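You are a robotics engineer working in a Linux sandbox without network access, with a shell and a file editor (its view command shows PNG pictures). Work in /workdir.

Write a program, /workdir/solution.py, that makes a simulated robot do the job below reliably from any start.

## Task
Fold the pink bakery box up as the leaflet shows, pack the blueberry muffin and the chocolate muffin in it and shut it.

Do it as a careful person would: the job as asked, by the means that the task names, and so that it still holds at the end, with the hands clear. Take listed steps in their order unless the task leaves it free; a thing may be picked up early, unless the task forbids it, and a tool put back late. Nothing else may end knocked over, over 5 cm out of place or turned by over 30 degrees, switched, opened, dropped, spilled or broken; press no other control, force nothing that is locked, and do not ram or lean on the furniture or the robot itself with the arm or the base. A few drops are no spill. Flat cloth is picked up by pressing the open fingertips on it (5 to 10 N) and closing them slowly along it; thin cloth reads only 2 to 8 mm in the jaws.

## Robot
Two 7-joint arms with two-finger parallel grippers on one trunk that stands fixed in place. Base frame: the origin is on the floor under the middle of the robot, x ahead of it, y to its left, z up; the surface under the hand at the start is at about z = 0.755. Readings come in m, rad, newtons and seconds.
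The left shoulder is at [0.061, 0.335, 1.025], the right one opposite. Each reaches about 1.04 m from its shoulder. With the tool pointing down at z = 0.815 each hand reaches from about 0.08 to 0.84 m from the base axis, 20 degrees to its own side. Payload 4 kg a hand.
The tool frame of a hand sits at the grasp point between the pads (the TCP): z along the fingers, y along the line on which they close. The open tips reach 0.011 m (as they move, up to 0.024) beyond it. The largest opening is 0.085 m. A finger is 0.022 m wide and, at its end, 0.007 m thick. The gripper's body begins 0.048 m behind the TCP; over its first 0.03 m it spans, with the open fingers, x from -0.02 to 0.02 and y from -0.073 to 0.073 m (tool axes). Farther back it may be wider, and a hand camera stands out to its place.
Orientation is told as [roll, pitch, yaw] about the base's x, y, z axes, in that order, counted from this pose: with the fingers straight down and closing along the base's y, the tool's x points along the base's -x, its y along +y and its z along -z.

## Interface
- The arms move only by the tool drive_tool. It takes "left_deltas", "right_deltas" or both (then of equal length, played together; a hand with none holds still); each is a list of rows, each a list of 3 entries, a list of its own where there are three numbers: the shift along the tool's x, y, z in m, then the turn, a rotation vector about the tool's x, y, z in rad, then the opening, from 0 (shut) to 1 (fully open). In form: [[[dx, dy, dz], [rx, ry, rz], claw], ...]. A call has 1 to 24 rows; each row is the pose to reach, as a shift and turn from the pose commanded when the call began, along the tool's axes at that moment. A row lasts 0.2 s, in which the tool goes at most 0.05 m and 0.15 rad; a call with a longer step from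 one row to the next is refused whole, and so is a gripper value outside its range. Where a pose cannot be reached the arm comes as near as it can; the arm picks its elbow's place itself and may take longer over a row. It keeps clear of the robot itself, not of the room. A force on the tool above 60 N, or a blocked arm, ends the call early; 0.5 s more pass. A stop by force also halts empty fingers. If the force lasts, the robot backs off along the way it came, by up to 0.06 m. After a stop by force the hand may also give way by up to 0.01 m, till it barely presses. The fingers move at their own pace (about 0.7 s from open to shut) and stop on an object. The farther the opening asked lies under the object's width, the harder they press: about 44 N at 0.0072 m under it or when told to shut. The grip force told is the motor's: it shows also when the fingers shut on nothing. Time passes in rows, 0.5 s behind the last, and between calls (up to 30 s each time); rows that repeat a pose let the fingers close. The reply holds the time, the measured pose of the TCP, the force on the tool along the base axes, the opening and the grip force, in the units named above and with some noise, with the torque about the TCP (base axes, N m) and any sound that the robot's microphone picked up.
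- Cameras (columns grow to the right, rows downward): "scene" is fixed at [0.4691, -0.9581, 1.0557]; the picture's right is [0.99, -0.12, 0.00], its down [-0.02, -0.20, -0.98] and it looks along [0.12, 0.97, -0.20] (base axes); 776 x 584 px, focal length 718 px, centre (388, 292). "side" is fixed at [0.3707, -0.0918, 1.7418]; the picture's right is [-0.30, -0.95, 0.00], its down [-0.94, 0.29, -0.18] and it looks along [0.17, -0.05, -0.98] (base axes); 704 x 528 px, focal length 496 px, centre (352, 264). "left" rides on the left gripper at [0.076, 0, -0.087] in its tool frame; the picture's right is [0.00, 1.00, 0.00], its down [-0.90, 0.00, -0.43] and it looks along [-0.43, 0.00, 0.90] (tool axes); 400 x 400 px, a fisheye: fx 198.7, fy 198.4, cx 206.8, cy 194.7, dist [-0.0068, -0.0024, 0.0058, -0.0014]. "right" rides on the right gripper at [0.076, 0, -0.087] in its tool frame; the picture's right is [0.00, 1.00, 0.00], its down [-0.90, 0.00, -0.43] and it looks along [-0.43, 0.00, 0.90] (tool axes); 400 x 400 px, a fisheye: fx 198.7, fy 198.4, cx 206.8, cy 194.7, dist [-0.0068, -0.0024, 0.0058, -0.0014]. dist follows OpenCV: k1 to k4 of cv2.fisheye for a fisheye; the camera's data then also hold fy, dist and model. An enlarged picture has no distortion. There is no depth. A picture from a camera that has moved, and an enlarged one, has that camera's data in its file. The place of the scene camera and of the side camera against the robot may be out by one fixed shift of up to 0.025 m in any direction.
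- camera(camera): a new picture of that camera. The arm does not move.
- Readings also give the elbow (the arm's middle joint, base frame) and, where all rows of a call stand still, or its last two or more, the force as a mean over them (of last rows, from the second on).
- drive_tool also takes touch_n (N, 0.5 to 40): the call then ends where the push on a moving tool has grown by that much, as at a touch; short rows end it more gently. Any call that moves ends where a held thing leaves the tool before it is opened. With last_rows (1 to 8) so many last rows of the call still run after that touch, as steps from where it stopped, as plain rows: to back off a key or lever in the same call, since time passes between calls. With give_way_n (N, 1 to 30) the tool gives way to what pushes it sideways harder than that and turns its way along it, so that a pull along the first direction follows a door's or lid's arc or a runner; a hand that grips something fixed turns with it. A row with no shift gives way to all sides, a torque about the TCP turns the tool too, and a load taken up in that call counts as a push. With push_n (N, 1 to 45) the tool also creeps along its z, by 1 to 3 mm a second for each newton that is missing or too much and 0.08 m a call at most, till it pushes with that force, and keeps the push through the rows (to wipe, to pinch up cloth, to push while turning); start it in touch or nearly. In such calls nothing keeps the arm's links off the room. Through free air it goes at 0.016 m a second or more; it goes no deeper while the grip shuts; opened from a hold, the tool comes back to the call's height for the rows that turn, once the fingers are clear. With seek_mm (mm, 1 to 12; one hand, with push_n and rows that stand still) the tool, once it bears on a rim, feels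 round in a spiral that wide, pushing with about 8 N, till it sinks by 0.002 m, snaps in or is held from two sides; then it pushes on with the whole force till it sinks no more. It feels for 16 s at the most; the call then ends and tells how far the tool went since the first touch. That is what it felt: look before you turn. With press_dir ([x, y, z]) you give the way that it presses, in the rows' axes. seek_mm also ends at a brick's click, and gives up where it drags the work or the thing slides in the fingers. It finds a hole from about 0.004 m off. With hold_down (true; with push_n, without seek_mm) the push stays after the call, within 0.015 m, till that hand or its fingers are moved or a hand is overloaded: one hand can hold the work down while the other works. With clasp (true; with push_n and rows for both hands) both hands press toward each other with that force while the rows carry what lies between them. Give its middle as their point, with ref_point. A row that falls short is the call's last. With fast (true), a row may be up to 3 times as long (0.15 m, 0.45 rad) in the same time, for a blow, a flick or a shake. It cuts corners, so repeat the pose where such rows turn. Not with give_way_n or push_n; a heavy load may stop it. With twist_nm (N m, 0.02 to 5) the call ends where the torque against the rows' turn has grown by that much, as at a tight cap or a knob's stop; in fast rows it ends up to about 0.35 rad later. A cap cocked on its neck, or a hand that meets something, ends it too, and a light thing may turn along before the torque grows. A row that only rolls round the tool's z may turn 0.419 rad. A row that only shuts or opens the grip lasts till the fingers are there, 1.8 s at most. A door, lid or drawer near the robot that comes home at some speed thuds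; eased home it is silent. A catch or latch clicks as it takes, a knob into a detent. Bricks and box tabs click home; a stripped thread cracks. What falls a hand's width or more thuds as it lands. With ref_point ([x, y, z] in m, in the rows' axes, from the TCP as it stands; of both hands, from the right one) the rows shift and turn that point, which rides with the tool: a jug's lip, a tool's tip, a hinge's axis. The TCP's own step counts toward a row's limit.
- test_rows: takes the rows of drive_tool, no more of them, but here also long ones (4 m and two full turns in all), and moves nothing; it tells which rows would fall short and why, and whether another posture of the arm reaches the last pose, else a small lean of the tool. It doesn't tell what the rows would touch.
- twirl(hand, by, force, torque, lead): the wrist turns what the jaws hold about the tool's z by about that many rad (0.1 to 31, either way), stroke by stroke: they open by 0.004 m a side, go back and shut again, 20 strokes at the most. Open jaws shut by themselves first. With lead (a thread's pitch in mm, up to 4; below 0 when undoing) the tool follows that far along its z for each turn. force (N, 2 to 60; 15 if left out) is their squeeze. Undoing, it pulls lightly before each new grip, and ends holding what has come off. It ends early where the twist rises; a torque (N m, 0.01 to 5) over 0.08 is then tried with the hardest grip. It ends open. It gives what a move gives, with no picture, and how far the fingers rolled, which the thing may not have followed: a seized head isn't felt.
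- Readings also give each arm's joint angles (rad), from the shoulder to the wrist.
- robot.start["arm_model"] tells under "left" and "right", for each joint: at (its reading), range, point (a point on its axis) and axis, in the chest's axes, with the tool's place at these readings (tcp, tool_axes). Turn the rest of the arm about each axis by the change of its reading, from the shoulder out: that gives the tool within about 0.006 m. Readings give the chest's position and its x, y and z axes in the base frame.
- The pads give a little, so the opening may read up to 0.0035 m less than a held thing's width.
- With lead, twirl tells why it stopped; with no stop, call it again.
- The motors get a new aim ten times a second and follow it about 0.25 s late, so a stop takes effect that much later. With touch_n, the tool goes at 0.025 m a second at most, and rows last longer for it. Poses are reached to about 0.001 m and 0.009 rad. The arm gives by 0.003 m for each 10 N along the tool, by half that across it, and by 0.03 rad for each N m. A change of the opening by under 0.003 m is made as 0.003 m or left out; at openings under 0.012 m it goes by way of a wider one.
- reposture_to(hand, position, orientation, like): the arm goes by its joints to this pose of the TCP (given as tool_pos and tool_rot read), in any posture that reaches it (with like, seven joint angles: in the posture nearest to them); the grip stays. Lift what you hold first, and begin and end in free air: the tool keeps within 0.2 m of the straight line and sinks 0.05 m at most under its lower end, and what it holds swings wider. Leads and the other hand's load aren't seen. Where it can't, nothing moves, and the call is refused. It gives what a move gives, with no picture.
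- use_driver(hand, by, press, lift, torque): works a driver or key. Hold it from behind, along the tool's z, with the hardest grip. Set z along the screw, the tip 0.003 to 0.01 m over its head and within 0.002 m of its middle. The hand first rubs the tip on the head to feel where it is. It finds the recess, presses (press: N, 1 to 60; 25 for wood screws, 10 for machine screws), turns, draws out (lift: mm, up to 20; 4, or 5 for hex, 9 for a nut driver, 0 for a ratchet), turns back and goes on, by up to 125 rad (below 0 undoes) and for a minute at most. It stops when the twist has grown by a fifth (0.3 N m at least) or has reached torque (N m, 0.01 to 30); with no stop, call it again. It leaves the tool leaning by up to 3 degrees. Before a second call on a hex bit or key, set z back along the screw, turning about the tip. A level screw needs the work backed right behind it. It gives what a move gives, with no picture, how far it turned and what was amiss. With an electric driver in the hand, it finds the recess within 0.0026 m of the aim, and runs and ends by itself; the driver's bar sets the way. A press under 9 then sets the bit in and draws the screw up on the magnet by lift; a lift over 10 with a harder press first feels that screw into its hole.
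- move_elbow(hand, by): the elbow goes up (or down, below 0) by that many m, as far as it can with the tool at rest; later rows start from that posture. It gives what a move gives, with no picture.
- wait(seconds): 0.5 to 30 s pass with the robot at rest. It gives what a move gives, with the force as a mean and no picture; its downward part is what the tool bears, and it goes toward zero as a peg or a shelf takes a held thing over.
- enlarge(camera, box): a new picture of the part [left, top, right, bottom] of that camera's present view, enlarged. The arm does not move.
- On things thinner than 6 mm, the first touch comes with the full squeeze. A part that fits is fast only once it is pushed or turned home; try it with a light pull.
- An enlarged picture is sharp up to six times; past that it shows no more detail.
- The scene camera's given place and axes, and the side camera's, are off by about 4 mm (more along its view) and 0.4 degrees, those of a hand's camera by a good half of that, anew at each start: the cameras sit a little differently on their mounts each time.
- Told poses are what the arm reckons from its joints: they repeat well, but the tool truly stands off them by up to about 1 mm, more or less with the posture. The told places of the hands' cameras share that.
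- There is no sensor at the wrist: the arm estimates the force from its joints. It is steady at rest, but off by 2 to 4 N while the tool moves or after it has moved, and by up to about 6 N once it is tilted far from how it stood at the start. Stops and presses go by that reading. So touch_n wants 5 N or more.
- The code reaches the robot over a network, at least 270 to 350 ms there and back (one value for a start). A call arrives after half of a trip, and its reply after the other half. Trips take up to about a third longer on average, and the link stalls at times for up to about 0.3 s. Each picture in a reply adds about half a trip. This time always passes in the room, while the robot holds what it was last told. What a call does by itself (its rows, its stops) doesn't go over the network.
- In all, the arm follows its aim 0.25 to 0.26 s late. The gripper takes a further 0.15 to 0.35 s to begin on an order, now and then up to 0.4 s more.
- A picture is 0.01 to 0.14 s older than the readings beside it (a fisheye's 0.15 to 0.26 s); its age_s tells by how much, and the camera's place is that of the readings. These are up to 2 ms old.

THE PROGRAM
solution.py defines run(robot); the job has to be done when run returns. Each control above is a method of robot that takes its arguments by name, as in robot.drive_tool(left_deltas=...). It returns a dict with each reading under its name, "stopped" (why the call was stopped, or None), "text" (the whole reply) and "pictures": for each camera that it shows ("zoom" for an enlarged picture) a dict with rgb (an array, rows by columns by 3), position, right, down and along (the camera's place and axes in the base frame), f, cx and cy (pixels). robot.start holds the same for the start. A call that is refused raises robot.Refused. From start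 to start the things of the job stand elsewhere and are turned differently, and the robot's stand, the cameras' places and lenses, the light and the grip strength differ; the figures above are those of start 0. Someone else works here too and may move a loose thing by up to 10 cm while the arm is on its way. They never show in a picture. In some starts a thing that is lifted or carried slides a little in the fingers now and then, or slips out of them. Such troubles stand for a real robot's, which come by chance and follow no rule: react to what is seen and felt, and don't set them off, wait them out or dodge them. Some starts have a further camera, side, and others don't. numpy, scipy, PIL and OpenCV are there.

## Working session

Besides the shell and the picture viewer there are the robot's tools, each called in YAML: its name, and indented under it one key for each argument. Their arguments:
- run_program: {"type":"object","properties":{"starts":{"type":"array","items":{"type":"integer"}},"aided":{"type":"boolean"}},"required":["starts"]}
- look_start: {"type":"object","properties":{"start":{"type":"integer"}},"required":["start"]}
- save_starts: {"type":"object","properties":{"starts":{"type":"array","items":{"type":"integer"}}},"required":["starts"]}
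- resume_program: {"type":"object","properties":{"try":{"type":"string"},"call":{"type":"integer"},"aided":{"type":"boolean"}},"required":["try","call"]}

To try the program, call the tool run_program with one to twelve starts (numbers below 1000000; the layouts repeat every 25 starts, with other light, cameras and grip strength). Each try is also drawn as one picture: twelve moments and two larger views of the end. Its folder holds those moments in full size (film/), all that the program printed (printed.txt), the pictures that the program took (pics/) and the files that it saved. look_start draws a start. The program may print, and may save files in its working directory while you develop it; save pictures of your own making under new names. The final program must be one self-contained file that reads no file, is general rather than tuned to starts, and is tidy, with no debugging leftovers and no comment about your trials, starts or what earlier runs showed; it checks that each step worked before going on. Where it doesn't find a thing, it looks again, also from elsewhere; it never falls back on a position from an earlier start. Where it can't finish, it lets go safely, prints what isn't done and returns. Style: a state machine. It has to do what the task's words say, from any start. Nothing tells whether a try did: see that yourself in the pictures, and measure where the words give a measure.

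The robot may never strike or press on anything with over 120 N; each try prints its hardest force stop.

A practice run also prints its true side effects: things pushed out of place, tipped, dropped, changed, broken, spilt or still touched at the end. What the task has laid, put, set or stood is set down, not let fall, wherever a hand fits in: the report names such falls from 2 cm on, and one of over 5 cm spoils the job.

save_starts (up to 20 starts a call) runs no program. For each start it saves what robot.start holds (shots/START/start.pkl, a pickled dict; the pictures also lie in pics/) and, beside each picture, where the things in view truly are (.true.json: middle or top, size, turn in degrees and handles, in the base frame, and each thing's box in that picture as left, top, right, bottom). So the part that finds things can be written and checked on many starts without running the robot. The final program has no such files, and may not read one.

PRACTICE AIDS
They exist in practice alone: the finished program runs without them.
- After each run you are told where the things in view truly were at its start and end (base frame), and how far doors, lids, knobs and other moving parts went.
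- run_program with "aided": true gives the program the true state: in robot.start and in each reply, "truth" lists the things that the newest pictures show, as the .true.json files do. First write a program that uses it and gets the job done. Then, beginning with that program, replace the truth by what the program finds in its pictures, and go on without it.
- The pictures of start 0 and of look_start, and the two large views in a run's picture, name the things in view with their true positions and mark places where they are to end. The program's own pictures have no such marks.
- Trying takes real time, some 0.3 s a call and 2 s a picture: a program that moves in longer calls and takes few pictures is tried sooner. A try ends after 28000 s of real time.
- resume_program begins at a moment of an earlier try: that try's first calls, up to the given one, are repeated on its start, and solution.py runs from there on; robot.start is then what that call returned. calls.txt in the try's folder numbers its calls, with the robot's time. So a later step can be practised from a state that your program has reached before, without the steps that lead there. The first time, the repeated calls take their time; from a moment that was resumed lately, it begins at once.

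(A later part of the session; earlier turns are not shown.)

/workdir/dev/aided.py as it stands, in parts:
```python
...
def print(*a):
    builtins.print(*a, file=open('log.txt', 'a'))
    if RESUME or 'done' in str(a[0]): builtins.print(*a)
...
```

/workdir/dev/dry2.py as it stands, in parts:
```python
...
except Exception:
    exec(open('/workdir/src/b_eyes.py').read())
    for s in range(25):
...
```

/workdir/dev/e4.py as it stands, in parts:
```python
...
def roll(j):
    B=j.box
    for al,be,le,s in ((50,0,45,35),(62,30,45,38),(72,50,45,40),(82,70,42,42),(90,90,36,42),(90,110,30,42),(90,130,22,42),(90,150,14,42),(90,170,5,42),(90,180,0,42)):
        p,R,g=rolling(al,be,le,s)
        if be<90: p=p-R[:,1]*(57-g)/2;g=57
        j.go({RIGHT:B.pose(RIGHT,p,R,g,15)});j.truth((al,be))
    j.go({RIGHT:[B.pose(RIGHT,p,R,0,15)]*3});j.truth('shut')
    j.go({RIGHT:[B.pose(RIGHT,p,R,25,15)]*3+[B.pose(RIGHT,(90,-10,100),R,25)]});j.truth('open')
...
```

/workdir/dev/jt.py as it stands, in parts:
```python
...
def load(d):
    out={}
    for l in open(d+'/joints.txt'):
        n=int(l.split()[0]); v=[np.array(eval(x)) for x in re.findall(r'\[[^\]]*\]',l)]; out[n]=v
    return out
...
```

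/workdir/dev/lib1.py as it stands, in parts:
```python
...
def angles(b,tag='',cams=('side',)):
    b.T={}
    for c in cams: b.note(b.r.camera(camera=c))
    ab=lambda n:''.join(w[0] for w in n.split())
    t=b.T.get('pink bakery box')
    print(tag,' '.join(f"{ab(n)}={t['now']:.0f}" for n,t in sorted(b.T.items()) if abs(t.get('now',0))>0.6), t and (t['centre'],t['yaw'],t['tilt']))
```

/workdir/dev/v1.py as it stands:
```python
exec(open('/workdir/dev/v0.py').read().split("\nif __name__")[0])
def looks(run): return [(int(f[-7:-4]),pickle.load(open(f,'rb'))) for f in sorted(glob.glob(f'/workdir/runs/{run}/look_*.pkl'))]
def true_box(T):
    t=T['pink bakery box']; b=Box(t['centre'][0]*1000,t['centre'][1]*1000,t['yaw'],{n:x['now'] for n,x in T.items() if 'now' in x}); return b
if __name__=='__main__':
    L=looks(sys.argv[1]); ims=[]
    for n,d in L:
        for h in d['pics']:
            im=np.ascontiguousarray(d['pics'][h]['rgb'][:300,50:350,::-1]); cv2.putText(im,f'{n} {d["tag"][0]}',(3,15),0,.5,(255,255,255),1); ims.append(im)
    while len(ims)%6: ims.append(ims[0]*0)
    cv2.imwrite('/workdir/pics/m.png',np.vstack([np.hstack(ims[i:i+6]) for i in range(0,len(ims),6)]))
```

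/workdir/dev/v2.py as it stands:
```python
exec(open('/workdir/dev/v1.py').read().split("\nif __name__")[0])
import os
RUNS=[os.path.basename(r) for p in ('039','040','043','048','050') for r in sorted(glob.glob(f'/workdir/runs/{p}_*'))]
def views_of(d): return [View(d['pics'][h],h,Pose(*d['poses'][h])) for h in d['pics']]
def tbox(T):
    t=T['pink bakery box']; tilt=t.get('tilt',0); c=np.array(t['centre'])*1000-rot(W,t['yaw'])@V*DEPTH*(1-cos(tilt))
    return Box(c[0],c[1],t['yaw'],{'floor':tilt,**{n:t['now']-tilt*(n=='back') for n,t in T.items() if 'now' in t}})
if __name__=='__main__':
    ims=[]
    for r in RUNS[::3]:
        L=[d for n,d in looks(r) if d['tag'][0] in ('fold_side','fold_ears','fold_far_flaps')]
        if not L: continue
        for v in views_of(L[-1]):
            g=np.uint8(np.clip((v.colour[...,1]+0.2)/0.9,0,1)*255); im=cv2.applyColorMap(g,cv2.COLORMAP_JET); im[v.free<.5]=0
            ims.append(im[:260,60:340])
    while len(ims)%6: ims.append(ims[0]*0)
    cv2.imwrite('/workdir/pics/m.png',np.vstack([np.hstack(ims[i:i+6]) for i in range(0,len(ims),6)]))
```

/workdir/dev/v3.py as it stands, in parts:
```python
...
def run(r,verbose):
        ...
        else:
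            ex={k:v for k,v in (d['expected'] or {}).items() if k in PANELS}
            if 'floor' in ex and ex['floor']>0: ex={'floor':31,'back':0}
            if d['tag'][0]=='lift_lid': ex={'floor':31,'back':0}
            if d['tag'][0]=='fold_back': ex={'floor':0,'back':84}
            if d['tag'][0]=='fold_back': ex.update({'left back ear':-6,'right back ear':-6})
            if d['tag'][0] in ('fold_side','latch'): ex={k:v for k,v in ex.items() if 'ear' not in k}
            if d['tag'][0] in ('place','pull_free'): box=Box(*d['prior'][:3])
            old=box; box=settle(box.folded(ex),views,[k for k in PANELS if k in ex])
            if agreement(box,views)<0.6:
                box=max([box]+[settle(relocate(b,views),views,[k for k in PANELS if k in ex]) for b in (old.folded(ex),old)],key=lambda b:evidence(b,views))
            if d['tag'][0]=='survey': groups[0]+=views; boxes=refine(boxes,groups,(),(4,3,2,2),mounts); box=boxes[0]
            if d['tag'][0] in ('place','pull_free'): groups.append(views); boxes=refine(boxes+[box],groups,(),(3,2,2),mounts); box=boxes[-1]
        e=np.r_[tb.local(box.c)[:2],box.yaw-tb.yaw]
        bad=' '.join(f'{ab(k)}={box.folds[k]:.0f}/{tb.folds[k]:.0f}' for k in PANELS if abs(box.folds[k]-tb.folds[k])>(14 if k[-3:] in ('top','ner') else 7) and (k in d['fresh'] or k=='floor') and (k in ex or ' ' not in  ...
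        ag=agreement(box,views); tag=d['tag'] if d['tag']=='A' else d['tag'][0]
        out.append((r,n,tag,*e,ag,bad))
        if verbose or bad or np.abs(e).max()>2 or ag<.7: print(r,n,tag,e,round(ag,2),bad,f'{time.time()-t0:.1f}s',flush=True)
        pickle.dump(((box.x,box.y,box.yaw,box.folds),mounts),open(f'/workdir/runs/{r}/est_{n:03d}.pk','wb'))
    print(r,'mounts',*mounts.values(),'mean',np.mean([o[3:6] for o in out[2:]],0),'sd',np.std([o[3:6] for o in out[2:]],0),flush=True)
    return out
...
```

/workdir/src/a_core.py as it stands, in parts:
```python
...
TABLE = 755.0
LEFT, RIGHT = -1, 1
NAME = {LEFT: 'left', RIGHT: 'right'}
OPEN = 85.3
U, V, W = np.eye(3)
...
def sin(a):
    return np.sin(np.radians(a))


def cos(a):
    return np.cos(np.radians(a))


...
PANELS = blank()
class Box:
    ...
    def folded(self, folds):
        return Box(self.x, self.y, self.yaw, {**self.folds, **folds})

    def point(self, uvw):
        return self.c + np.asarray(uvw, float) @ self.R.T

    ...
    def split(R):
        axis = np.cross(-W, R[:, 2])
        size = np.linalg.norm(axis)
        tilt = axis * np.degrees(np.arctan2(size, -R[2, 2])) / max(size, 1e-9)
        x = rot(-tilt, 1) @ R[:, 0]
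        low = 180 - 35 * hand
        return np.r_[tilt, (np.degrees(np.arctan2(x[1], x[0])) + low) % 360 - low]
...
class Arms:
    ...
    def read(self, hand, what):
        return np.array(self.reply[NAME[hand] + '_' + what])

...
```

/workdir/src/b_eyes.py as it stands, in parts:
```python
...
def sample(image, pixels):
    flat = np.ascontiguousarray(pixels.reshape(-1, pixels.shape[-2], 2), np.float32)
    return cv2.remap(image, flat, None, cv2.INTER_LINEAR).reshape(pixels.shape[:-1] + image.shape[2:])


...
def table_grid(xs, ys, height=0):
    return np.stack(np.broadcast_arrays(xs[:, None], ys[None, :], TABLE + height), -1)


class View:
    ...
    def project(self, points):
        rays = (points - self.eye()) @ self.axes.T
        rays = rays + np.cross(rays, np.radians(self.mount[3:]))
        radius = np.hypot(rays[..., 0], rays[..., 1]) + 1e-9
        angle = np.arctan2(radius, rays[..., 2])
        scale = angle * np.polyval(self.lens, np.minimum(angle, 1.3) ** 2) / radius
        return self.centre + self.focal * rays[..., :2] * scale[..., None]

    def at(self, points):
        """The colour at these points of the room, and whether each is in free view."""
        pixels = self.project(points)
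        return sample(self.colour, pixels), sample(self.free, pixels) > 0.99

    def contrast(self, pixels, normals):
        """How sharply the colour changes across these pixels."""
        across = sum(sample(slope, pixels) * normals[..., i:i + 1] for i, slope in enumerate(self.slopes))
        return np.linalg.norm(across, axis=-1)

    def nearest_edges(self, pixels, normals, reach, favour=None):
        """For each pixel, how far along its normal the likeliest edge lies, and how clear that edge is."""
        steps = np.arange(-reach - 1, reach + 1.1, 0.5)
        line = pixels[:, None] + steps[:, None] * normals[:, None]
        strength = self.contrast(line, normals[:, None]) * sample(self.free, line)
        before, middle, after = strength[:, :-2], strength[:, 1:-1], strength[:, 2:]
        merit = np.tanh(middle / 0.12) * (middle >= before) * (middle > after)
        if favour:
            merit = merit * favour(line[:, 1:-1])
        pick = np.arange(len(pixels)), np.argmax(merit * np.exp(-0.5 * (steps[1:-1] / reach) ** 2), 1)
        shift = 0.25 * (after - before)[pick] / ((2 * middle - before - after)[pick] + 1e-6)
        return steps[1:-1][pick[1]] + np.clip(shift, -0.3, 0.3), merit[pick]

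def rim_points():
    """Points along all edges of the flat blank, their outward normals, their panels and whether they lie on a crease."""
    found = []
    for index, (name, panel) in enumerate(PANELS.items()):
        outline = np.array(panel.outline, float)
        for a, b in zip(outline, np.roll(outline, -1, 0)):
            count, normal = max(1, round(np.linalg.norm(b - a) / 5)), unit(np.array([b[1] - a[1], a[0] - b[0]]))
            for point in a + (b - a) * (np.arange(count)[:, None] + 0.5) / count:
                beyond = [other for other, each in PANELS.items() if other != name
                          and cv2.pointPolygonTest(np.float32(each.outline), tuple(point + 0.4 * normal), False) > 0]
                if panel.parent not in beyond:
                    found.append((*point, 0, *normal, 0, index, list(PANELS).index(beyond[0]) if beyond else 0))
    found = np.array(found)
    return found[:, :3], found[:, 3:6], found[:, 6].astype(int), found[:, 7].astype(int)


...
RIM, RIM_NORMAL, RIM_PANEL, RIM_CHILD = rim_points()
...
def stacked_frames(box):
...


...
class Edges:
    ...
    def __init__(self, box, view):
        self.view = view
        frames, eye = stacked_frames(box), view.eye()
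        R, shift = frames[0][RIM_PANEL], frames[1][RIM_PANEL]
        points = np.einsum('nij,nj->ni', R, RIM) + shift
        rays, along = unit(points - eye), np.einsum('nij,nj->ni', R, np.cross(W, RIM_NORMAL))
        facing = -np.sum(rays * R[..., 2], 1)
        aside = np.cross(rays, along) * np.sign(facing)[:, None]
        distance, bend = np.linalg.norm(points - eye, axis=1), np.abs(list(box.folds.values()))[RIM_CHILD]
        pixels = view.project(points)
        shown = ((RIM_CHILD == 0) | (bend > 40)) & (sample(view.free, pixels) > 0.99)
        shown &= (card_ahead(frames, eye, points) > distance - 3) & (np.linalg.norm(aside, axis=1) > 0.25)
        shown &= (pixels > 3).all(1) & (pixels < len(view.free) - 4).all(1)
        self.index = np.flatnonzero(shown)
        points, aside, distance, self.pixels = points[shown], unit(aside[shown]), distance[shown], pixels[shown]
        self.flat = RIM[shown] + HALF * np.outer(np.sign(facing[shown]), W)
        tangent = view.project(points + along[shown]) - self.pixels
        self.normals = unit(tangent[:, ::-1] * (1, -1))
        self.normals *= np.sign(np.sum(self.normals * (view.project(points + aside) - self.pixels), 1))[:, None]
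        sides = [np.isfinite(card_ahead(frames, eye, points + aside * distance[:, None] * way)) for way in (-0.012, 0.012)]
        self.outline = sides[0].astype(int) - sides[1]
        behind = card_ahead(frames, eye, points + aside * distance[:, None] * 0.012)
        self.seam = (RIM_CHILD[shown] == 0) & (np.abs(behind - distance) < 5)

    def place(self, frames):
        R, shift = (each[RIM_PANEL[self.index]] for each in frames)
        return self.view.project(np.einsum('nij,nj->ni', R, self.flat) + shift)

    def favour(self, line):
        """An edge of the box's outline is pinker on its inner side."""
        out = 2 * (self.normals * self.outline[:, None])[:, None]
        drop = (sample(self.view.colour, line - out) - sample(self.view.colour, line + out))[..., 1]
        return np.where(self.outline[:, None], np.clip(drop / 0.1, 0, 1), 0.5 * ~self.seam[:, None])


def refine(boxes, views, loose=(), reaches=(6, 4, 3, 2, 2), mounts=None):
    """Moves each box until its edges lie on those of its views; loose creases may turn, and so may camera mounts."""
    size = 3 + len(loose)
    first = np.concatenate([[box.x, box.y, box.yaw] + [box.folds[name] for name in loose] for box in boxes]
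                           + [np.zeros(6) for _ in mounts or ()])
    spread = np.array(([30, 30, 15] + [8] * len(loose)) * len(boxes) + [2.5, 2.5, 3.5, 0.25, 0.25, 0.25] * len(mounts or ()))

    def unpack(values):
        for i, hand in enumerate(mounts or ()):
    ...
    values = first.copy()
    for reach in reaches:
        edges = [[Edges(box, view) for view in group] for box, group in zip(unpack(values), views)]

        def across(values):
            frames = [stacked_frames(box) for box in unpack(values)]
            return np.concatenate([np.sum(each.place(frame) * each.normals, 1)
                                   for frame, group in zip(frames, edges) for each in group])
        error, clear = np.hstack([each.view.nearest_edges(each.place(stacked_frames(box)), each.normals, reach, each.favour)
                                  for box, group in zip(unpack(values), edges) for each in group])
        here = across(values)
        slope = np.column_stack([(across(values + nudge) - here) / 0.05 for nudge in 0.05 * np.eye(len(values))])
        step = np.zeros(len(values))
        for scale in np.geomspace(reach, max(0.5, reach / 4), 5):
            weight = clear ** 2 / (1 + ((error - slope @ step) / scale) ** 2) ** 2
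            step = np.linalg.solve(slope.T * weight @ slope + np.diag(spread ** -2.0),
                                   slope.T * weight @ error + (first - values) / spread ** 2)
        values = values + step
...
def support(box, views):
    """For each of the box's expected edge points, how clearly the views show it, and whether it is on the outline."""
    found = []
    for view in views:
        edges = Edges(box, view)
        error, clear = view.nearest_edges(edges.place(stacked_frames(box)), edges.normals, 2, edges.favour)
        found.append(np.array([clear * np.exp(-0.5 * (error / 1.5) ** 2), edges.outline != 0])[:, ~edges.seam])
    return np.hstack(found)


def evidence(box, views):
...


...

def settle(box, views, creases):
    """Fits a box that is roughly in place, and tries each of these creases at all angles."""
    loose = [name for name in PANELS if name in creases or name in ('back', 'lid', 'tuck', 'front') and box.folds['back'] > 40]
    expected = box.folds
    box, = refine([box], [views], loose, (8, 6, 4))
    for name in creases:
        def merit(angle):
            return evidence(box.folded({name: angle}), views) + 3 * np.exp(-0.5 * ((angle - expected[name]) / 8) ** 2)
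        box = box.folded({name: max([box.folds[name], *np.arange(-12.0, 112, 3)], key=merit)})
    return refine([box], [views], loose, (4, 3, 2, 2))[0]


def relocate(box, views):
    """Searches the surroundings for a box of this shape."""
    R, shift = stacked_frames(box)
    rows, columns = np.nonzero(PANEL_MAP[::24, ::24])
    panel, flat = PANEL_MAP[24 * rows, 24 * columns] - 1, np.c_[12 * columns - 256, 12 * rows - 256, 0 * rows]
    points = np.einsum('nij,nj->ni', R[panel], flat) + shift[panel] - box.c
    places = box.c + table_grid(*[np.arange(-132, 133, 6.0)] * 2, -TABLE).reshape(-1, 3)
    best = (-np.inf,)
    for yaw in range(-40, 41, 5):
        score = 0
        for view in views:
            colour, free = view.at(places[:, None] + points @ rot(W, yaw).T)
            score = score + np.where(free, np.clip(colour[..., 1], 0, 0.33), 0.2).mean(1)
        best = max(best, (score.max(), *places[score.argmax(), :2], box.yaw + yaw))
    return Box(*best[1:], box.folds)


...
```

View /workdir/pics/m.png

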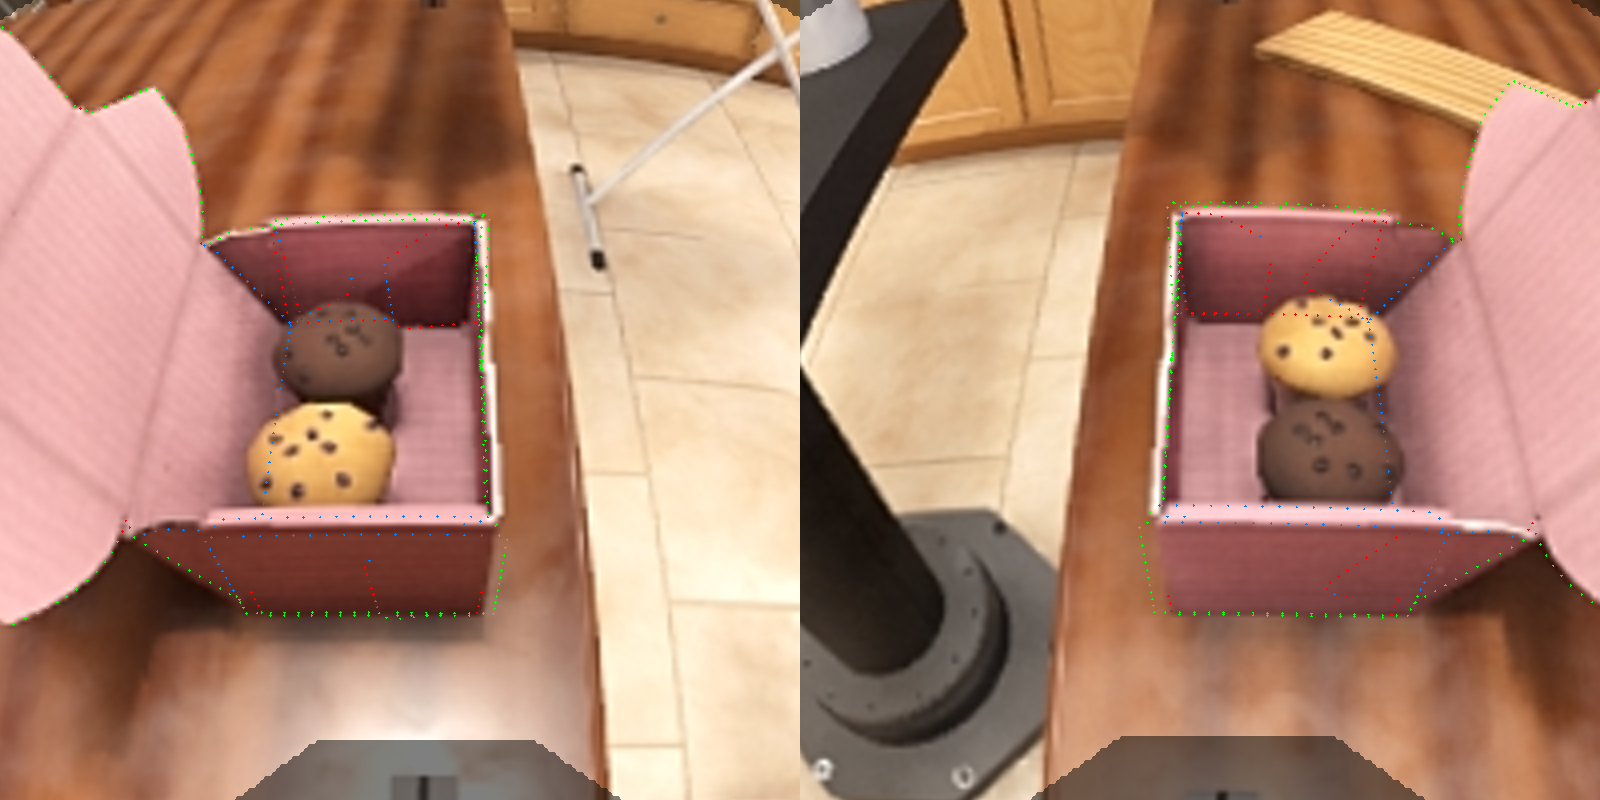

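```bash
cd /workdir; python3 - <<'E'
p='src/a_core.py'; s=open(p).read()
s=s.replace('''    def point(self, uvw):''','''    def rolled(self, hand):
        outer, top, inner = (self.folds[NAME[hand] + part] for part in (' outer', ' top', ' inner'))
        return outer > 80 and top + inner > 165

    def point(self, uvw):''')
open(p,'w').write(s)
p='src/b_eyes.py'; s=open(p).read()
a=s.index('def settle('); b=s.index('def relocate(')
s=s[:a]+'''def locked(box):
    """The angles that rolled side walls hold fast."""
    folds = {}
    for hand in filter(box.rolled, NAME):
        folds.update({NAME[hand] + part: 89.4 for part in (' outer', ' top', ' inner', ' front ear', ' back ear')}, front=89.6)
    return folds


def settle(box, views, creases):
    """Fits a box that is roughly in place, and tries each of these creases at all angles."""
    def fit(box, reaches):
        standing = ['back', 'lid', 'tuck', 'front'] if box.folds['back'] > 40 else []
        loose = [name for name in PANELS if name in creases + standing and name not in locked(box)]
        return refine([box.folded(locked(box))], [views], loose, reaches)[0]
    expected = box.folds
    box = fit(box, (8, 6, 4))
    for name in creases:
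        def merit(angle):
            return evidence(box.folded({name: angle}), views) + 3 * np.exp(-0.5 * ((angle - expected[name]) / 8) ** 2)
        box = box.folded({name: max([box.folds[name], *np.arange(-12.0, 112, 3)], key=merit)})
    return fit(box, (4, 3, 2, 2))


'''+s[b:]
open(p,'w').write(s)
p='dev/v3.py'; s=open(p).read()
s=s.replace("[k for k in PANELS if k in ex]","[k for k in PANELS if k in ex and 'top' not in k]").replace("(14 if k[-3:] in ('top','ner') else 7)","(20 if k[-3:] in ('top','ner') else 11 if 'ear' in k else 5)")
open(p,'w').write(s)
E
export OMP_NUM_THREADS=1 OPENBLAS_NUM_THREADS=1; time python3 dev/v3.py 0 > /tmp/v3.txt; grep -v mounts /tmp/v3.txt | grep -v ' A ' | cut -c1-150
```

```text
040_start4 68 fold_ears [-0.4  2.2  0.3] 0.99  0.6s
040_start4 84 fold_side [0.8 3.6 0.2] 0.98  0.6s
040_start4 102 fold_side [-0.2  3.7  0.4] 0.98  0.6s
040_start4 116 pack [-0.5  2.8  0.2] 0.98  0.1s
040_start4 151 fold_far_flaps [0.2 2.4 0.1] 0.99  1.1s
040_start0 84 fold_side [-0.6  3.6  0. ] 0.97  0.7s
040_start0 102 fold_side [-0.9  3.4  0. ] 0.97  0.7s
040_start0 116 pack [-0.5  2.1  0.4] 0.98  0.1s
040_start0 151 fold_far_flaps [-0.4  2.4 -0.3] 0.97  1.2s
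043_start10 84 fold_side [-0.   2.1  0.1] 0.97  0.7s
043_start13 9 survey [-2.4  0.  -0.5] 0.99  0.1s
043_start18 9 survey [1.  2.  0.3] 0.92  0.2s
043_start18 24 lift_lid [ 0.3  2.7 -0.3] 0.83  0.6s
043_start2 31 lift_lid [-0.3  1.7  0.5] 0.79 flo=34/28 fro=0/15 0.6s
043_start2 51 lift_lid [-0.8  2.  -0.4] 0.88  0.5s
043_start13 84 fold_side [-0.3  2.4 -0.1] 0.86  0.6s
043_start13 108 fold_side [-1.2  3.2 -0.1] 0.86  0.6s
043_start13 115 latch [-1.4  3.1 -0.2] 0.89  0.3s
043_start13 143 pack [-1.1  2.1 -0.6] 0.85  0.1s
043_start13 164 fold_far_flaps [-0.3  2.3 -0.4] 0.99  1.0s
043_start13 177 fold_near_wing [-0.3  2.2  0.1] 0.99  0.3s
043_start22 113 fold_side [ 1.   3.8 -0.1] 0.96  0.6s
043_start23 68 fold_ears [0.3 2.3 0.1] 0.97  0.6s
043_start22 120 latch [ 0.   3.3 -0.1] 0.96  0.3s
043_start23 84 fold_side [0.2 3.  0. ] 0.97  0.6s
043_start22 127 latch [ 0.2  2.6 -0.1] 0.96  0.3s
043_start23 89 latch [ 0.3  2.6 -0. ] 0.98  0.3s
043_start23 107 fold_side [0.1 3.2 0.3] 0.98  0.5s
043_start23 114 latch [-0.1  2.9  0.3] 0.98  0.3s
043_start23 173 fold_far_flaps [-0.7  2.1  0.2] 0.99  1.0s
043_start23 186 fold_near_wing [0.1 2.1 0.4] 0.99  0.3s
048_start32 89 fold_side [0.7 2.  0.1] 0.98  0.7s
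043_start9 85 fold_side [1.1 2.3 0. ] 0.98  0.5s
043_start9 90 latch [1.3 2.3 0.1] 0.98  0.3s
043_start9 108 fold_side [1.2 3.5 0.3] 0.97  0.5s
048_start35 106 fold_side [ 0.1  2.1 -0.2] 0.97  0.9s
048_start35 144 pack [ 0.5 -2.   0.2] 0.98  0.1s
048_start35 174 fold_near_wing [-0.4  2.7  0.4] 0.98  0.4s
048_start35 185 shut [-1.2 -3.1  0.4] 0.95  1.0s
048_start39 122 lean_back [0.6 2.  0.5] 0.94  0.6s
048_start27 159 lean_back [-0.8  2.2  0.5] 0.97  0.7s
048_start47 88 fold_side [1.  2.1 0.1] 0.98  1.0s
048_start47 106 fold_side [ 0.9  3.1 -0.1] 0.97  0.9s
050_start31 95 fold_side [0.9 2.1 0.3] 0.98  0.9s
050_start31 113 fold_side [-0.1  2.5  0. ] 0.97  1.0s
050_start31 182 shut [-0.1 -2.7  0.3] 0.95  1.1s
050_start28 168 fold_far_flaps [-0.2 -3.2  0.2] 0.91  1.2s
050_start28 179 fold_near_wing [ 0.  -2.7  0.2] 0.93  0.4s
050_start28 190 shut [ 0.2 -3.5  0.3] 0.96  1.1s
050_start36 76 fold_ears [ 2.  -0.2 -0.1] 0.98  0.6s
050_start36 84 lean_back [ 2.2  0.4 -0.5] 0.98  0.4s
050_start36 102 fold_side [ 2.3 -0.8 -0.6] 0.99  1.0s
050_start36 120 fold_side [ 2.1 -2.8 -0.5] 0.96  0.9s
050_start36 134 pack [ 1.6 -4.  -0.6] 0.93  0.1s
050_start36 148 pack [ 1.4 -3.4 -1. ] 0.93  0.1s
050_start36 167 fold_far_flaps [ 2.4  1.2 -0.6] 0.99  1.1s
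050_start30 94 fold_side [-0.6  2.4  0.1] 0.96  0.9s
050_start30 104 latch [-0.6  3.  -0.1] 0.98  0.9s
050_start30 122 fold_side [-0.4  2.4 -0.1] 0.96  0.9s
050_start30 168 fold_far_flaps [-0.6  2.1  0.2] 0.99  1.2s
050_start30 179 fold_near_wing [-0.3  2.2  0.3] 0.98  0.4s
050_start41 174 fold_far_flaps [-0.1 -4.1  0.4] 0.97  1.1s
050_start41 185 fold_near_wing [-0.3 -3.7  0.6] 0.96  0.3s
050_start41 196 shut [-0.8 -3.5 -0.5] 0.95  1.0s
050_start44 95 fold_side [0.9 2.2 0.2] 0.98  0.8s
050_start44 113 fold_side [1.4 2.1 0.1] 0.96  0.9s
050_start44 130 pack [1.  2.2 0.1] 0.97  0.1s
050_start44 198 fold_far_flaps [ 0.9 -2.5  0.4] 0.96  1.1s
050_start44 220 shut [-0.4 -2.1 -0.3] 0.95  1.0s
050_start37 127 pack [ 1.1 -2.   0.5] 0.95  0.1s
050_start37 171 fold_near_wing [1.  2.2 0.1] 0.95  0.4s
050_start37 182 shut [-0.6 -2.  -0.1] 0.95  1.1s
A 30 mean [ 0.3 -1.4  0.   0.9] sd [2.1 1.8 0.4] min ag 0.83
survey 30 mean [-0.2  0.4 -0.1  1. ] sd [0.7 0.7 0.3] min ag 0.92
place 36 mean [-0.2  0.4  0.   1. ] sd [0.6 0.6 0.3] min ag 0.85
lift_lid 31 mean [-0.3  1.1  0.   0.9] sd [0.6 0.7 0.4] min ag 0.76
fold_back 29 mean [-0.2  0.7 -0.1  1. ] sd [0.7 0.7 0.3] min ag 0.87
fold_front 26 mean [-0.   0.7  0.   0.9] sd [0.8 0.5 0.2] min ag 0.87
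fold_ears 50 mean [ 0.2  0.8 -0.1  0.9] sd [0.8 0.7 0.3] min ag 0.81
fold_side 49 mean [ 0.3  1.6 -0.   1. ] sd [0.8 1.4 0.2] min ag 0.83
pack 34 mean [ 0.3  0.2 -0.   1. ] sd [0.8 1.7 0.4] min ag 0.85
fold_far_flaps 16 mean [ 0.2  0.2 -0.   1. ] sd [0.8 2.1 0.3] min ag 0.91
fold_near_wing 14 mean [0.4 0.5 0.2 1. ] sd [0.7 2.  0.2] min ag 0.93
shut 15 mean [-0.5 -1.7 -0.1  1. ] sd [0.7 1.2 0.3] min ag 0.93
lean_back 29 mean [0.1 1.  0.2 1. ] sd [1.  0.9 0.2] min ag 0.81
latch 19 mean [-0.   1.3 -0.   0.9] sd [0.6 1.4 0.1] min ag 0.83
pull_free 6 mean [-0.5  0.2 -0.3  1. ] sd [0.3 0.5 0.3] min ag 0.97
real	2m7.017s
user	4m4.556s
sys	0m2.214s
```

```bash
cd /workdir; python3 - <<'E'
p='src/b_eyes.py'; s=open(p).read()
a=s.index('    def contrast('); b=s.index('def rim_points(')
s=s[:a]+'''    def contrast(self, pixels, normals):
        """How sharply the colour changes across these pixels."""
        across = sum(sample(slope, pixels) * normals[..., i:i + 1] for i, slope in enumerate(self.slopes))
        return np.linalg.norm(across, axis=-1)


def best_peak(steps, profile, merit, reach):
    """For each profile the place of its likeliest peak near 0, and that peak's merit."""
    before, after = np.roll(profile, 1, 1), np.roll(profile, -1, 1)
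    merit = merit * (profile >= before) * (profile > after) * (np.abs(steps) <= reach + 0.5)
    pick = np.arange(len(profile)), np.argmax(merit * np.exp(-0.5 * (steps / reach) ** 2), 1)
    shift = 0.25 * (after - before)[pick] / ((2 * profile - before - after)[pick] + 1e-6)
    return steps[pick[1]] + np.clip(shift, -0.3, 0.3), merit[pick]


'''+s[b:]
a=s.index('    def favour('); b=s.index('def refine(')
s=s[:a]+'''    def measure(self, frames, reach):
        """How far along its normal each edge is seen from where it should be, and how clearly.

        An edge of the outline is pinker on its inner side, and a cut edge that faces the camera is a white line.
        """
        view, steps = self.view, np.arange(-reach - 3, reach + 3.1, 0.5)
        line = self.place(frames)[:, None] + steps[:, None] * self.normals[:, None]
        free, colour, contrast = sample(view.free, line), sample(view.colour, line), view.contrast(line, self.normals[:, None])
        before, after = np.roll(colour, 4, 1), np.roll(colour, -4, 1)
        outline = self.outline[:, None]
        favour = np.where(outline, np.clip(outline * (before - after)[..., 1] / 0.1, 0, 1), 0.5 * ~self.seam[:, None])
        error, clear = best_peak(steps, contrast, np.tanh(contrast / 0.12) * favour * free, reach)
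        whiter = np.maximum(colour - np.maximum(before, after), 0)[..., 0]
        middle, white = best_peak(steps, colour[..., 0], np.tanh(whiter / 0.2) * free, reach)
        use = self.cut & (white > 0.5)
        return np.where(use, middle + self.thickness, error), np.where(use, white, clear)


'''+s[b:]
s=s.replace('''        self.seam = (RIM_CHILD[shown] == 0) & (np.abs(behind - distance) < 5)
''','''        self.seam = (RIM_CHILD[shown] == 0) & (np.abs(behind - distance) < 5)
        self.cut = ((RIM_CHILD == 0) & (np.einsum('ni,nij,nj->n', rays, R, RIM_NORMAL) < -0.4))[shown] & ~self.seam
        self.thickness = np.sum((self.place(frames) - self.pixels) * self.normals, 1)
''')
s=s.replace('''np.hstack([each.view.nearest_edges(each.place(stacked_frames(box)), each.normals, reach, each.favour)
                                  for box''','''np.hstack([each.measure(stacked_frames(box), reach)
                                  for box''')
s=s.replace("view.nearest_edges(edges.place(stacked_frames(box)), edges.normals, 2, edges.favour)","edges.measure(stacked_frames(box), 2)")
open(p,'w').write(s)
E
export OMP_NUM_THREADS=1 OPENBLAS_NUM_THREADS=1; time python3 dev/v3.py 0 > /tmp/v3.txt; grep -v mounts /tmp/v3.txt | grep -v ' A ' | cut -c1-150
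```

```text
040_start4 68 fold_ears [-1.5  2.1  0.3] 0.97  0.8s
040_start4 84 fold_side [0.7 2.3 0.1] 0.99  0.8s
040_start4 102 fold_side [-0.7  2.6  0.1] 0.99  0.8s
040_start0 84 fold_side [-0.7  2.  -0. ] 0.98  0.8s
043_start18 9 survey [1.  2.  0.3] 0.92  0.2s
043_start13 9 survey [-2.4  0.  -0.5] 0.99  0.2s
043_start18 24 lift_lid [ 0.3  2.7 -0.3] 0.83  0.7s
043_start2 31 lift_lid [-0.3  1.7  0.5] 0.8 flo=34/28 fro=0/15 0.7s
043_start2 51 lift_lid [-0.7  2.  -0.3] 0.89  0.7s
043_start13 108 fold_side [-1.7  2.1 -0.2] 0.86  0.7s
043_start13 115 latch [-1.7  2.  -0.3] 0.87  0.4s
043_start22 113 fold_side [ 0.6  2.3 -0.2] 0.98  0.7s
043_start23 68 fold_ears [-0.2  2.2  0. ] 0.98  0.7s
043_start22 120 latch [-0.   2.5 -0.1] 0.98  0.4s
043_start23 84 fold_side [ 0.1  2.1 -0. ] 0.98  0.7s
043_start9 108 fold_side [0.1 2.1 0. ] 0.98  0.8s
043_start9 129 latch [-0.2  2.3  0. ] 0.98  0.4s
050_start33 120 fold_side [-0.   2.3 -0.6] 0.99  1.0s
050_start33 148 pack [ 1.1  2.1 -0.4] 0.98  0.1s
050_start33 208 fold_near_wing [0.5 2.1 0.3] 0.98  0.4s
050_start36 84 lean_back [ 2.1  0.2 -0.5] 0.97  0.4s
050_start36 102 fold_side [ 2.2  0.4 -0.6] 0.98  1.2s
050_start41 196 shut [-0.9 -3.5 -0.5] 0.93  1.7s
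050_start37 114 fold_side [ 0.5  2.1 -0.1] 0.98  1.1s
A 30 mean [ 0.3 -1.4  0.   0.9] sd [2.1 1.8 0.4] min ag 0.83
survey 30 mean [-0.2  0.4 -0.1  1. ] sd [0.7 0.7 0.3] min ag 0.92
place 36 mean [-0.2  0.4  0.   1. ] sd [0.6 0.6 0.3] min ag 0.85
lift_lid 31 mean [-0.3  1.1  0.   0.9] sd [0.6 0.7 0.4] min ag 0.76
fold_back 29 mean [-0.2  0.7 -0.2  1. ] sd [0.7 0.6 0.3] min ag 0.86
fold_front 26 mean [0.  0.5 0.  0.9] sd [0.7 0.5 0.3] min ag 0.88
fold_ears 50 mean [-0.   0.8 -0.1  0.9] sd [0.8 0.6 0.3] min ag 0.82
fold_side 49 mean [ 0.1  1.  -0.1  1. ] sd [0.8 0.9 0.2] min ag 0.84
pack 34 mean [ 0.2  0.5 -0.1  1. ] sd [0.9 0.8 0.4] min ag 0.87
fold_far_flaps 16 mean [ 0.   0.4 -0.2  1. ] sd [0.7 0.9 0.2] min ag 0.95
fold_near_wing 14 mean [0.4 0.6 0.2 1. ] sd [0.6 0.8 0.1] min ag 0.95
shut 15 mean [-0.3 -0.3 -0.2  1. ] sd [0.7 1.3 0.3] min ag 0.92
lean_back 29 mean [0.  0.4 0.2 1. ] sd [0.9 0.5 0.2] min ag 0.81
latch 19 mean [-0.3  1.2 -0.1  0.9] sd [0.6 1.  0.1] min ag 0.84
pull_free 6 mean [-0.5  0.2 -0.3  1. ] sd [0.3 0.5 0.3] min ag 0.97
real	2m35.219s
user	5m2.846s
sys	0m2.124s
```

```bash
cd /workdir; cat > dev/v5.py <<'E'
exec(open('/workdir/dev/v2.py').read().split("\nif __name__")[0])
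MUF='blueberry muffin','chocolate muffin'
rows=[]
for r in RUNS[2::2]:
    L=looks(r); row=[]
    ds=[L[0][1]]+[d for n,d in L if d['tag']=='hover'][:1]
    if len(ds)<2: continue
    for d in ds:
        v=views_of(d)[0]
        for m in MUF:
            c=np.array(d['T'][m]['centre'])*1000
            g=table_grid(c[0]+np.arange(-45,46,.7),c[1]+np.arange(-45,46,.7),c[2]+6-TABLE)
            im=sample(d['pics'][LEFT]['rgb'],v.project(g))[...,::-1].copy(); cv2.circle(im,(64,64),39,(0,255,0),1); row.append(im)
            col=v.at(g)[0]; rad=np.linalg.norm(g[...,:2]-c[:2],axis=-1)
            print(r[4:],m[:4],np.round(np.median(col[rad<20],0).astype(float),2).tolist(),np.round(np.median(col[(rad>33)&(rad<42)],0).astype(float),2).tolist(),end=' | ')
        print()
    rows.append(np.hstack(row))
while len(rows)%3: rows.append(rows[0]*0)
cv2.imwrite('/workdir/pics/m.png',np.vstack([np.hstack(rows[i:i+3]) for i in range(0,len(rows),3)]))
E
python3 dev/v5.py
```

```text
start0 blue [5.09, -0.55, 0.85] [5.11, -0.25, 0.56] | start0 choc [4.31, 0.02, 0.58] [4.98, -0.33, 0.68] | 
start0 blue [5.11, -0.57, 0.83] [4.93, -0.29, 0.69] | start0 choc [4.18, 0.01, 0.6] [4.88, -0.33, 0.73] | 
start4 blue [5.05, -0.53, 0.81] [4.92, -0.23, 0.6] | start4 choc [4.12, 0.06, 0.59] [4.86, -0.28, 0.66] | 
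start4 blue [5.05, -0.58, 0.82] [4.73, -0.32, 0.75] | start4 choc [4.18, 0.05, 0.59] [4.91, -0.3, 0.68] | 
start23 blue [4.93, -0.42, 0.81] [4.66, -0.27, 0.78] | start23 choc [3.96, 0.16, 0.53] [4.64, -0.26, 0.77] | 
start23 blue [5.09, -0.45, 0.67] [4.94, -0.2, 0.61] | start23 choc [4.04, 0.15, 0.53] [5.01, -0.18, 0.54] | 
start47 blue [5.22, -0.5, 0.75] [5.0, -0.3, 0.69] | start47 choc [4.29, 0.06, 0.52] [5.0, -0.3, 0.68] | 
start47 blue [5.1, -0.51, 0.78] [4.9, -0.31, 0.7] | start47 choc [4.27, 0.06, 0.53] [5.01, -0.28, 0.65] | 
start28 blue [5.25, -0.47, 0.73] [5.17, -0.3, 0.62] | start28 choc [4.65, 0.07, 0.5] [5.25, -0.29, 0.57] | 
start28 blue [5.32, -0.49, 0.62] [5.14, -0.27, 0.6] | start28 choc [4.41, 0.09, 0.52] [5.22, -0.27, 0.54] | 
start31 blue [5.02, -0.51, 0.81] [4.93, -0.27, 0.66] | start31 choc [3.91, 0.09, 0.57] [4.65, -0.29, 0.74] | 
start31 blue [5.01, -0.48, 0.77] [4.97, -0.24, 0.61] | start31 choc [4.15, 0.12, 0.5] [4.88, -0.27, 0.67] | 
start36 blue [5.05, -0.48, 0.77] [4.89, -0.32, 0.7] | start36 choc [4.08, 0.06, 0.51] [4.83, -0.31, 0.69] | 
start36 blue [4.97, -0.52, 0.76] [4.79, -0.3, 0.66] | start36 choc [4.21, 0.07, 0.51] [4.91, -0.27, 0.61] | 
start41 blue [4.75, -0.46, 0.88] [4.68, -0.33, 0.77] | start41 choc [4.45, 0.07, 0.53] [5.15, -0.29, 0.53] | 
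start41 blue [4.96, -0.53, 0.78] [4.86, -0.35, 0.74] | start41 choc [4.36, 0.07, 0.54] [4.99, -0.29, 0.6] | 
```

View /workdir/pics/m.png

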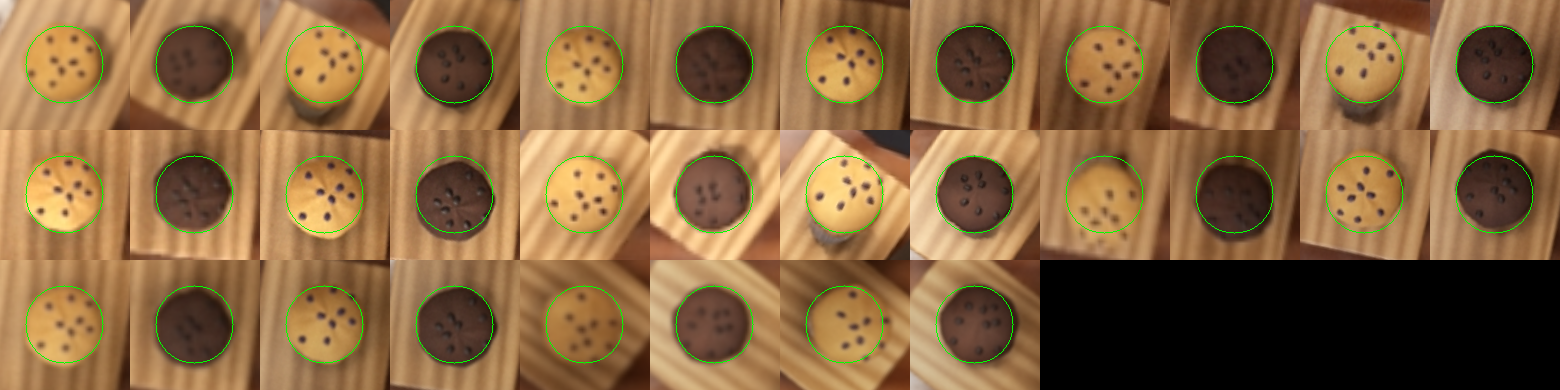

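```bash
cd /workdir; cat >> src/b_eyes.py <<'E'


def likeness(name, colour):
    """How much each colour is that of this muffin's top."""
    light, pink, warm = np.moveaxis(colour, -1, 0)
    if name.startswith('blueberry'):
        return np.clip((-0.22 - pink) / 0.22, 0, 1) * np.clip((light - 3.9) / 0.5, 0, 1)
    return np.exp(-((pink - 0.08) / 0.25) ** 2 - ((warm - 0.52) / 0.25) ** 2) * np.clip((5.1 - light) / 0.4, 0, 1)


def find_muffin(view, name, middle, span):
    """Looks for the round top of a muffin within this span of a place, as if it stood on the board."""
    steps = np.arange(-span - 40, span + 41.0)
    grid = table_grid(middle[0] + steps, middle[1] + steps, BOARD_TOP + CAP)
    colour, free = view.at(grid)
    radius = np.hypot(*np.mgrid[-40:41, -40:41])

    def mean(image, part):
        return cv2.filter2D(np.float32(image), -1, np.float32(part / part.sum()))
    alike = likeness(name, cv2.medianBlur(colour, 5)) * free
    inside, around = mean(alike, radius < 24), mean(alike, (radius > 31) & (radius < 38))
    weighed = cv2.GaussianBlur(colour * np.float32([1, 2.5, 2]), (0, 0), 1.2)
    slopes = [cv2.Sobel(weighed, cv2.CV_32F, *order, scale=1 / 8) for order in ((0, 1), (1, 0))]
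    rim = 0
    for a in range(0, 180, 6):
        across = np.tanh(np.linalg.norm(slopes[0] * float(cos(a)) + slopes[1] * float(sin(a)), axis=-1) / 0.1) * free
        for side in (-27, 27):
            rim = rim + np.roll(across, (round(side * cos(a)), round(side * sin(a))), (0, 1)) / 60
    score = cv2.GaussianBlur(np.float32(rim * (inside - 0.5 * around)), (0, 0), 1)[40:-40, 40:-40]
    return score.max(), grid[40:-40, 40:-40].reshape(-1, 3)[score.argmax()]
E
sed -i "s/^OPEN = 85.3/BOARD_TOP, CAP = 12, 26                     # heights of the board and of a muffin's widest part\nOPEN = 85.3/" src/a_core.py
cat > dev/v6.py <<'E'
exec(open('/workdir/dev/v2.py').read().split("\nif __name__")[0])
MUF='blueberry muffin','chocolate muffin'
import collections
res=collections.defaultdict(list)
for r in RUNS:
    L=looks(r); mounts=pickle.load(open(sorted(glob.glob(f'/workdir/runs/{r}/est_*'))[-1],'rb'))[1]
    for n,d in L:
        if d['tag'] not in ('A','hover'): continue
        v=views_of(d)[0]; v.mount=mounts[LEFT]
        for m in MUF:
            c=np.array(d['T'][m]['centre'])*1000
            if d['tag']=='A':
                sc,p=find_muffin(v,m,(600,100),300); 
                # best rival elsewhere
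                v.free=v.free.copy(); cv2.circle(v.free,tuple(np.int32(v.project(c))),20,0,-1); riv=find_muffin(v,m,(600,100),300)[0]; v=views_of(d)[0]; v.mount=mounts[LEFT]
            else:
                if np.linalg.norm(c[:2]-d['poses'][LEFT][0][:2])>30: continue
                sc,p=find_muffin(v,m,c,60); riv=0
            res[d['tag'],m].append((sc,riv,*(p-c)[:2]))
            if np.abs(p-c)[:2].max()>2.5 or sc<.3: print(r,n,d['tag'],m,round(sc,2),round(riv,2),(p-c)[:2],c)
np.set_printoptions(precision=2)
for k,a in res.items(): a=np.array(a); print(k,len(a),'mean',a.mean(0),'sd',a.std(0),'min',a.min(0),'max',a.max(0))
E
time python3 dev/v6.py
```

```text
039_start7 5 A chocolate muffin 0.44 0.3 [-3.  1.] [740. 135. 787.]
040_start7 5 A chocolate muffin 0.44 0.3 [-3.  1.] [740. 135. 787.]
043_start10 5 A blueberry muffin 0.61 0.24 [ 0. -3.] [472. 162. 787.]
043_start10 5 A chocolate muffin 0.62 0.41 [-1. -3.] [563. 205. 787.]
043_start15 5 A chocolate muffin 0.58 0.28 [-4. -3.] [661. 219. 787.]
043_start18 5 A blueberry muffin 0.39 0.2 [-1. -3.] [548. 237. 788.]
043_start18 5 A chocolate muffin 0.77 0.37 [ 2. -3.] [456. 199. 788.]
048_start43 5 A blueberry muffin 0.38 0.3 [ 9. 22.] [548. 237. 788.]
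048_start48 5 A blueberry muffin 0.34 0.33 [ 0. -3.] [498. 259. 787.]
048_start48 5 A chocolate muffin 0.47 0.42 [-1. -3.] [594. 230. 787.]
050_start33 5 A blueberry muffin 0.41 0.25 [ 2. -3.] [565. 231. 787.]
050_start41 5 A blueberry muffin 0.38 0.2 [-1. -3.] [530. 237. 787.]
('A', 'blueberry muffin') 30 mean [ 0.55  0.18  0.37 -0.2 ] sd [0.14 0.08 1.99 4.3 ] min [ 0.34  0.   -2.   -3.  ] max [ 0.86  0.36  9.   22.  ]
('A', 'chocolate muffin') 30 mean [ 0.71  0.3  -0.07 -1.27] sd [0.11 0.06 1.46 1.09] min [ 0.44  0.2  -4.   -3.  ] max [0.85 0.42 2.   1.  ]
('hover', 'chocolate muffin') 14 mean [0.84 0.   1.21 0.93] sd [0.05 0.   0.67 0.8 ] min [ 0.73  0.    0.   -1.  ] max [0.92 0.   2.   2.  ]
('hover', 'blueberry muffin') 19 mean [0.59 0.   1.11 0.68] sd [0.07 0.   0.79 1.08] min [ 0.43  0.    0.   -2.  ] max [0.69 0.   2.   2.  ]
real	0m51.531s
user	0m50.492s
sys	0m0.794s
```

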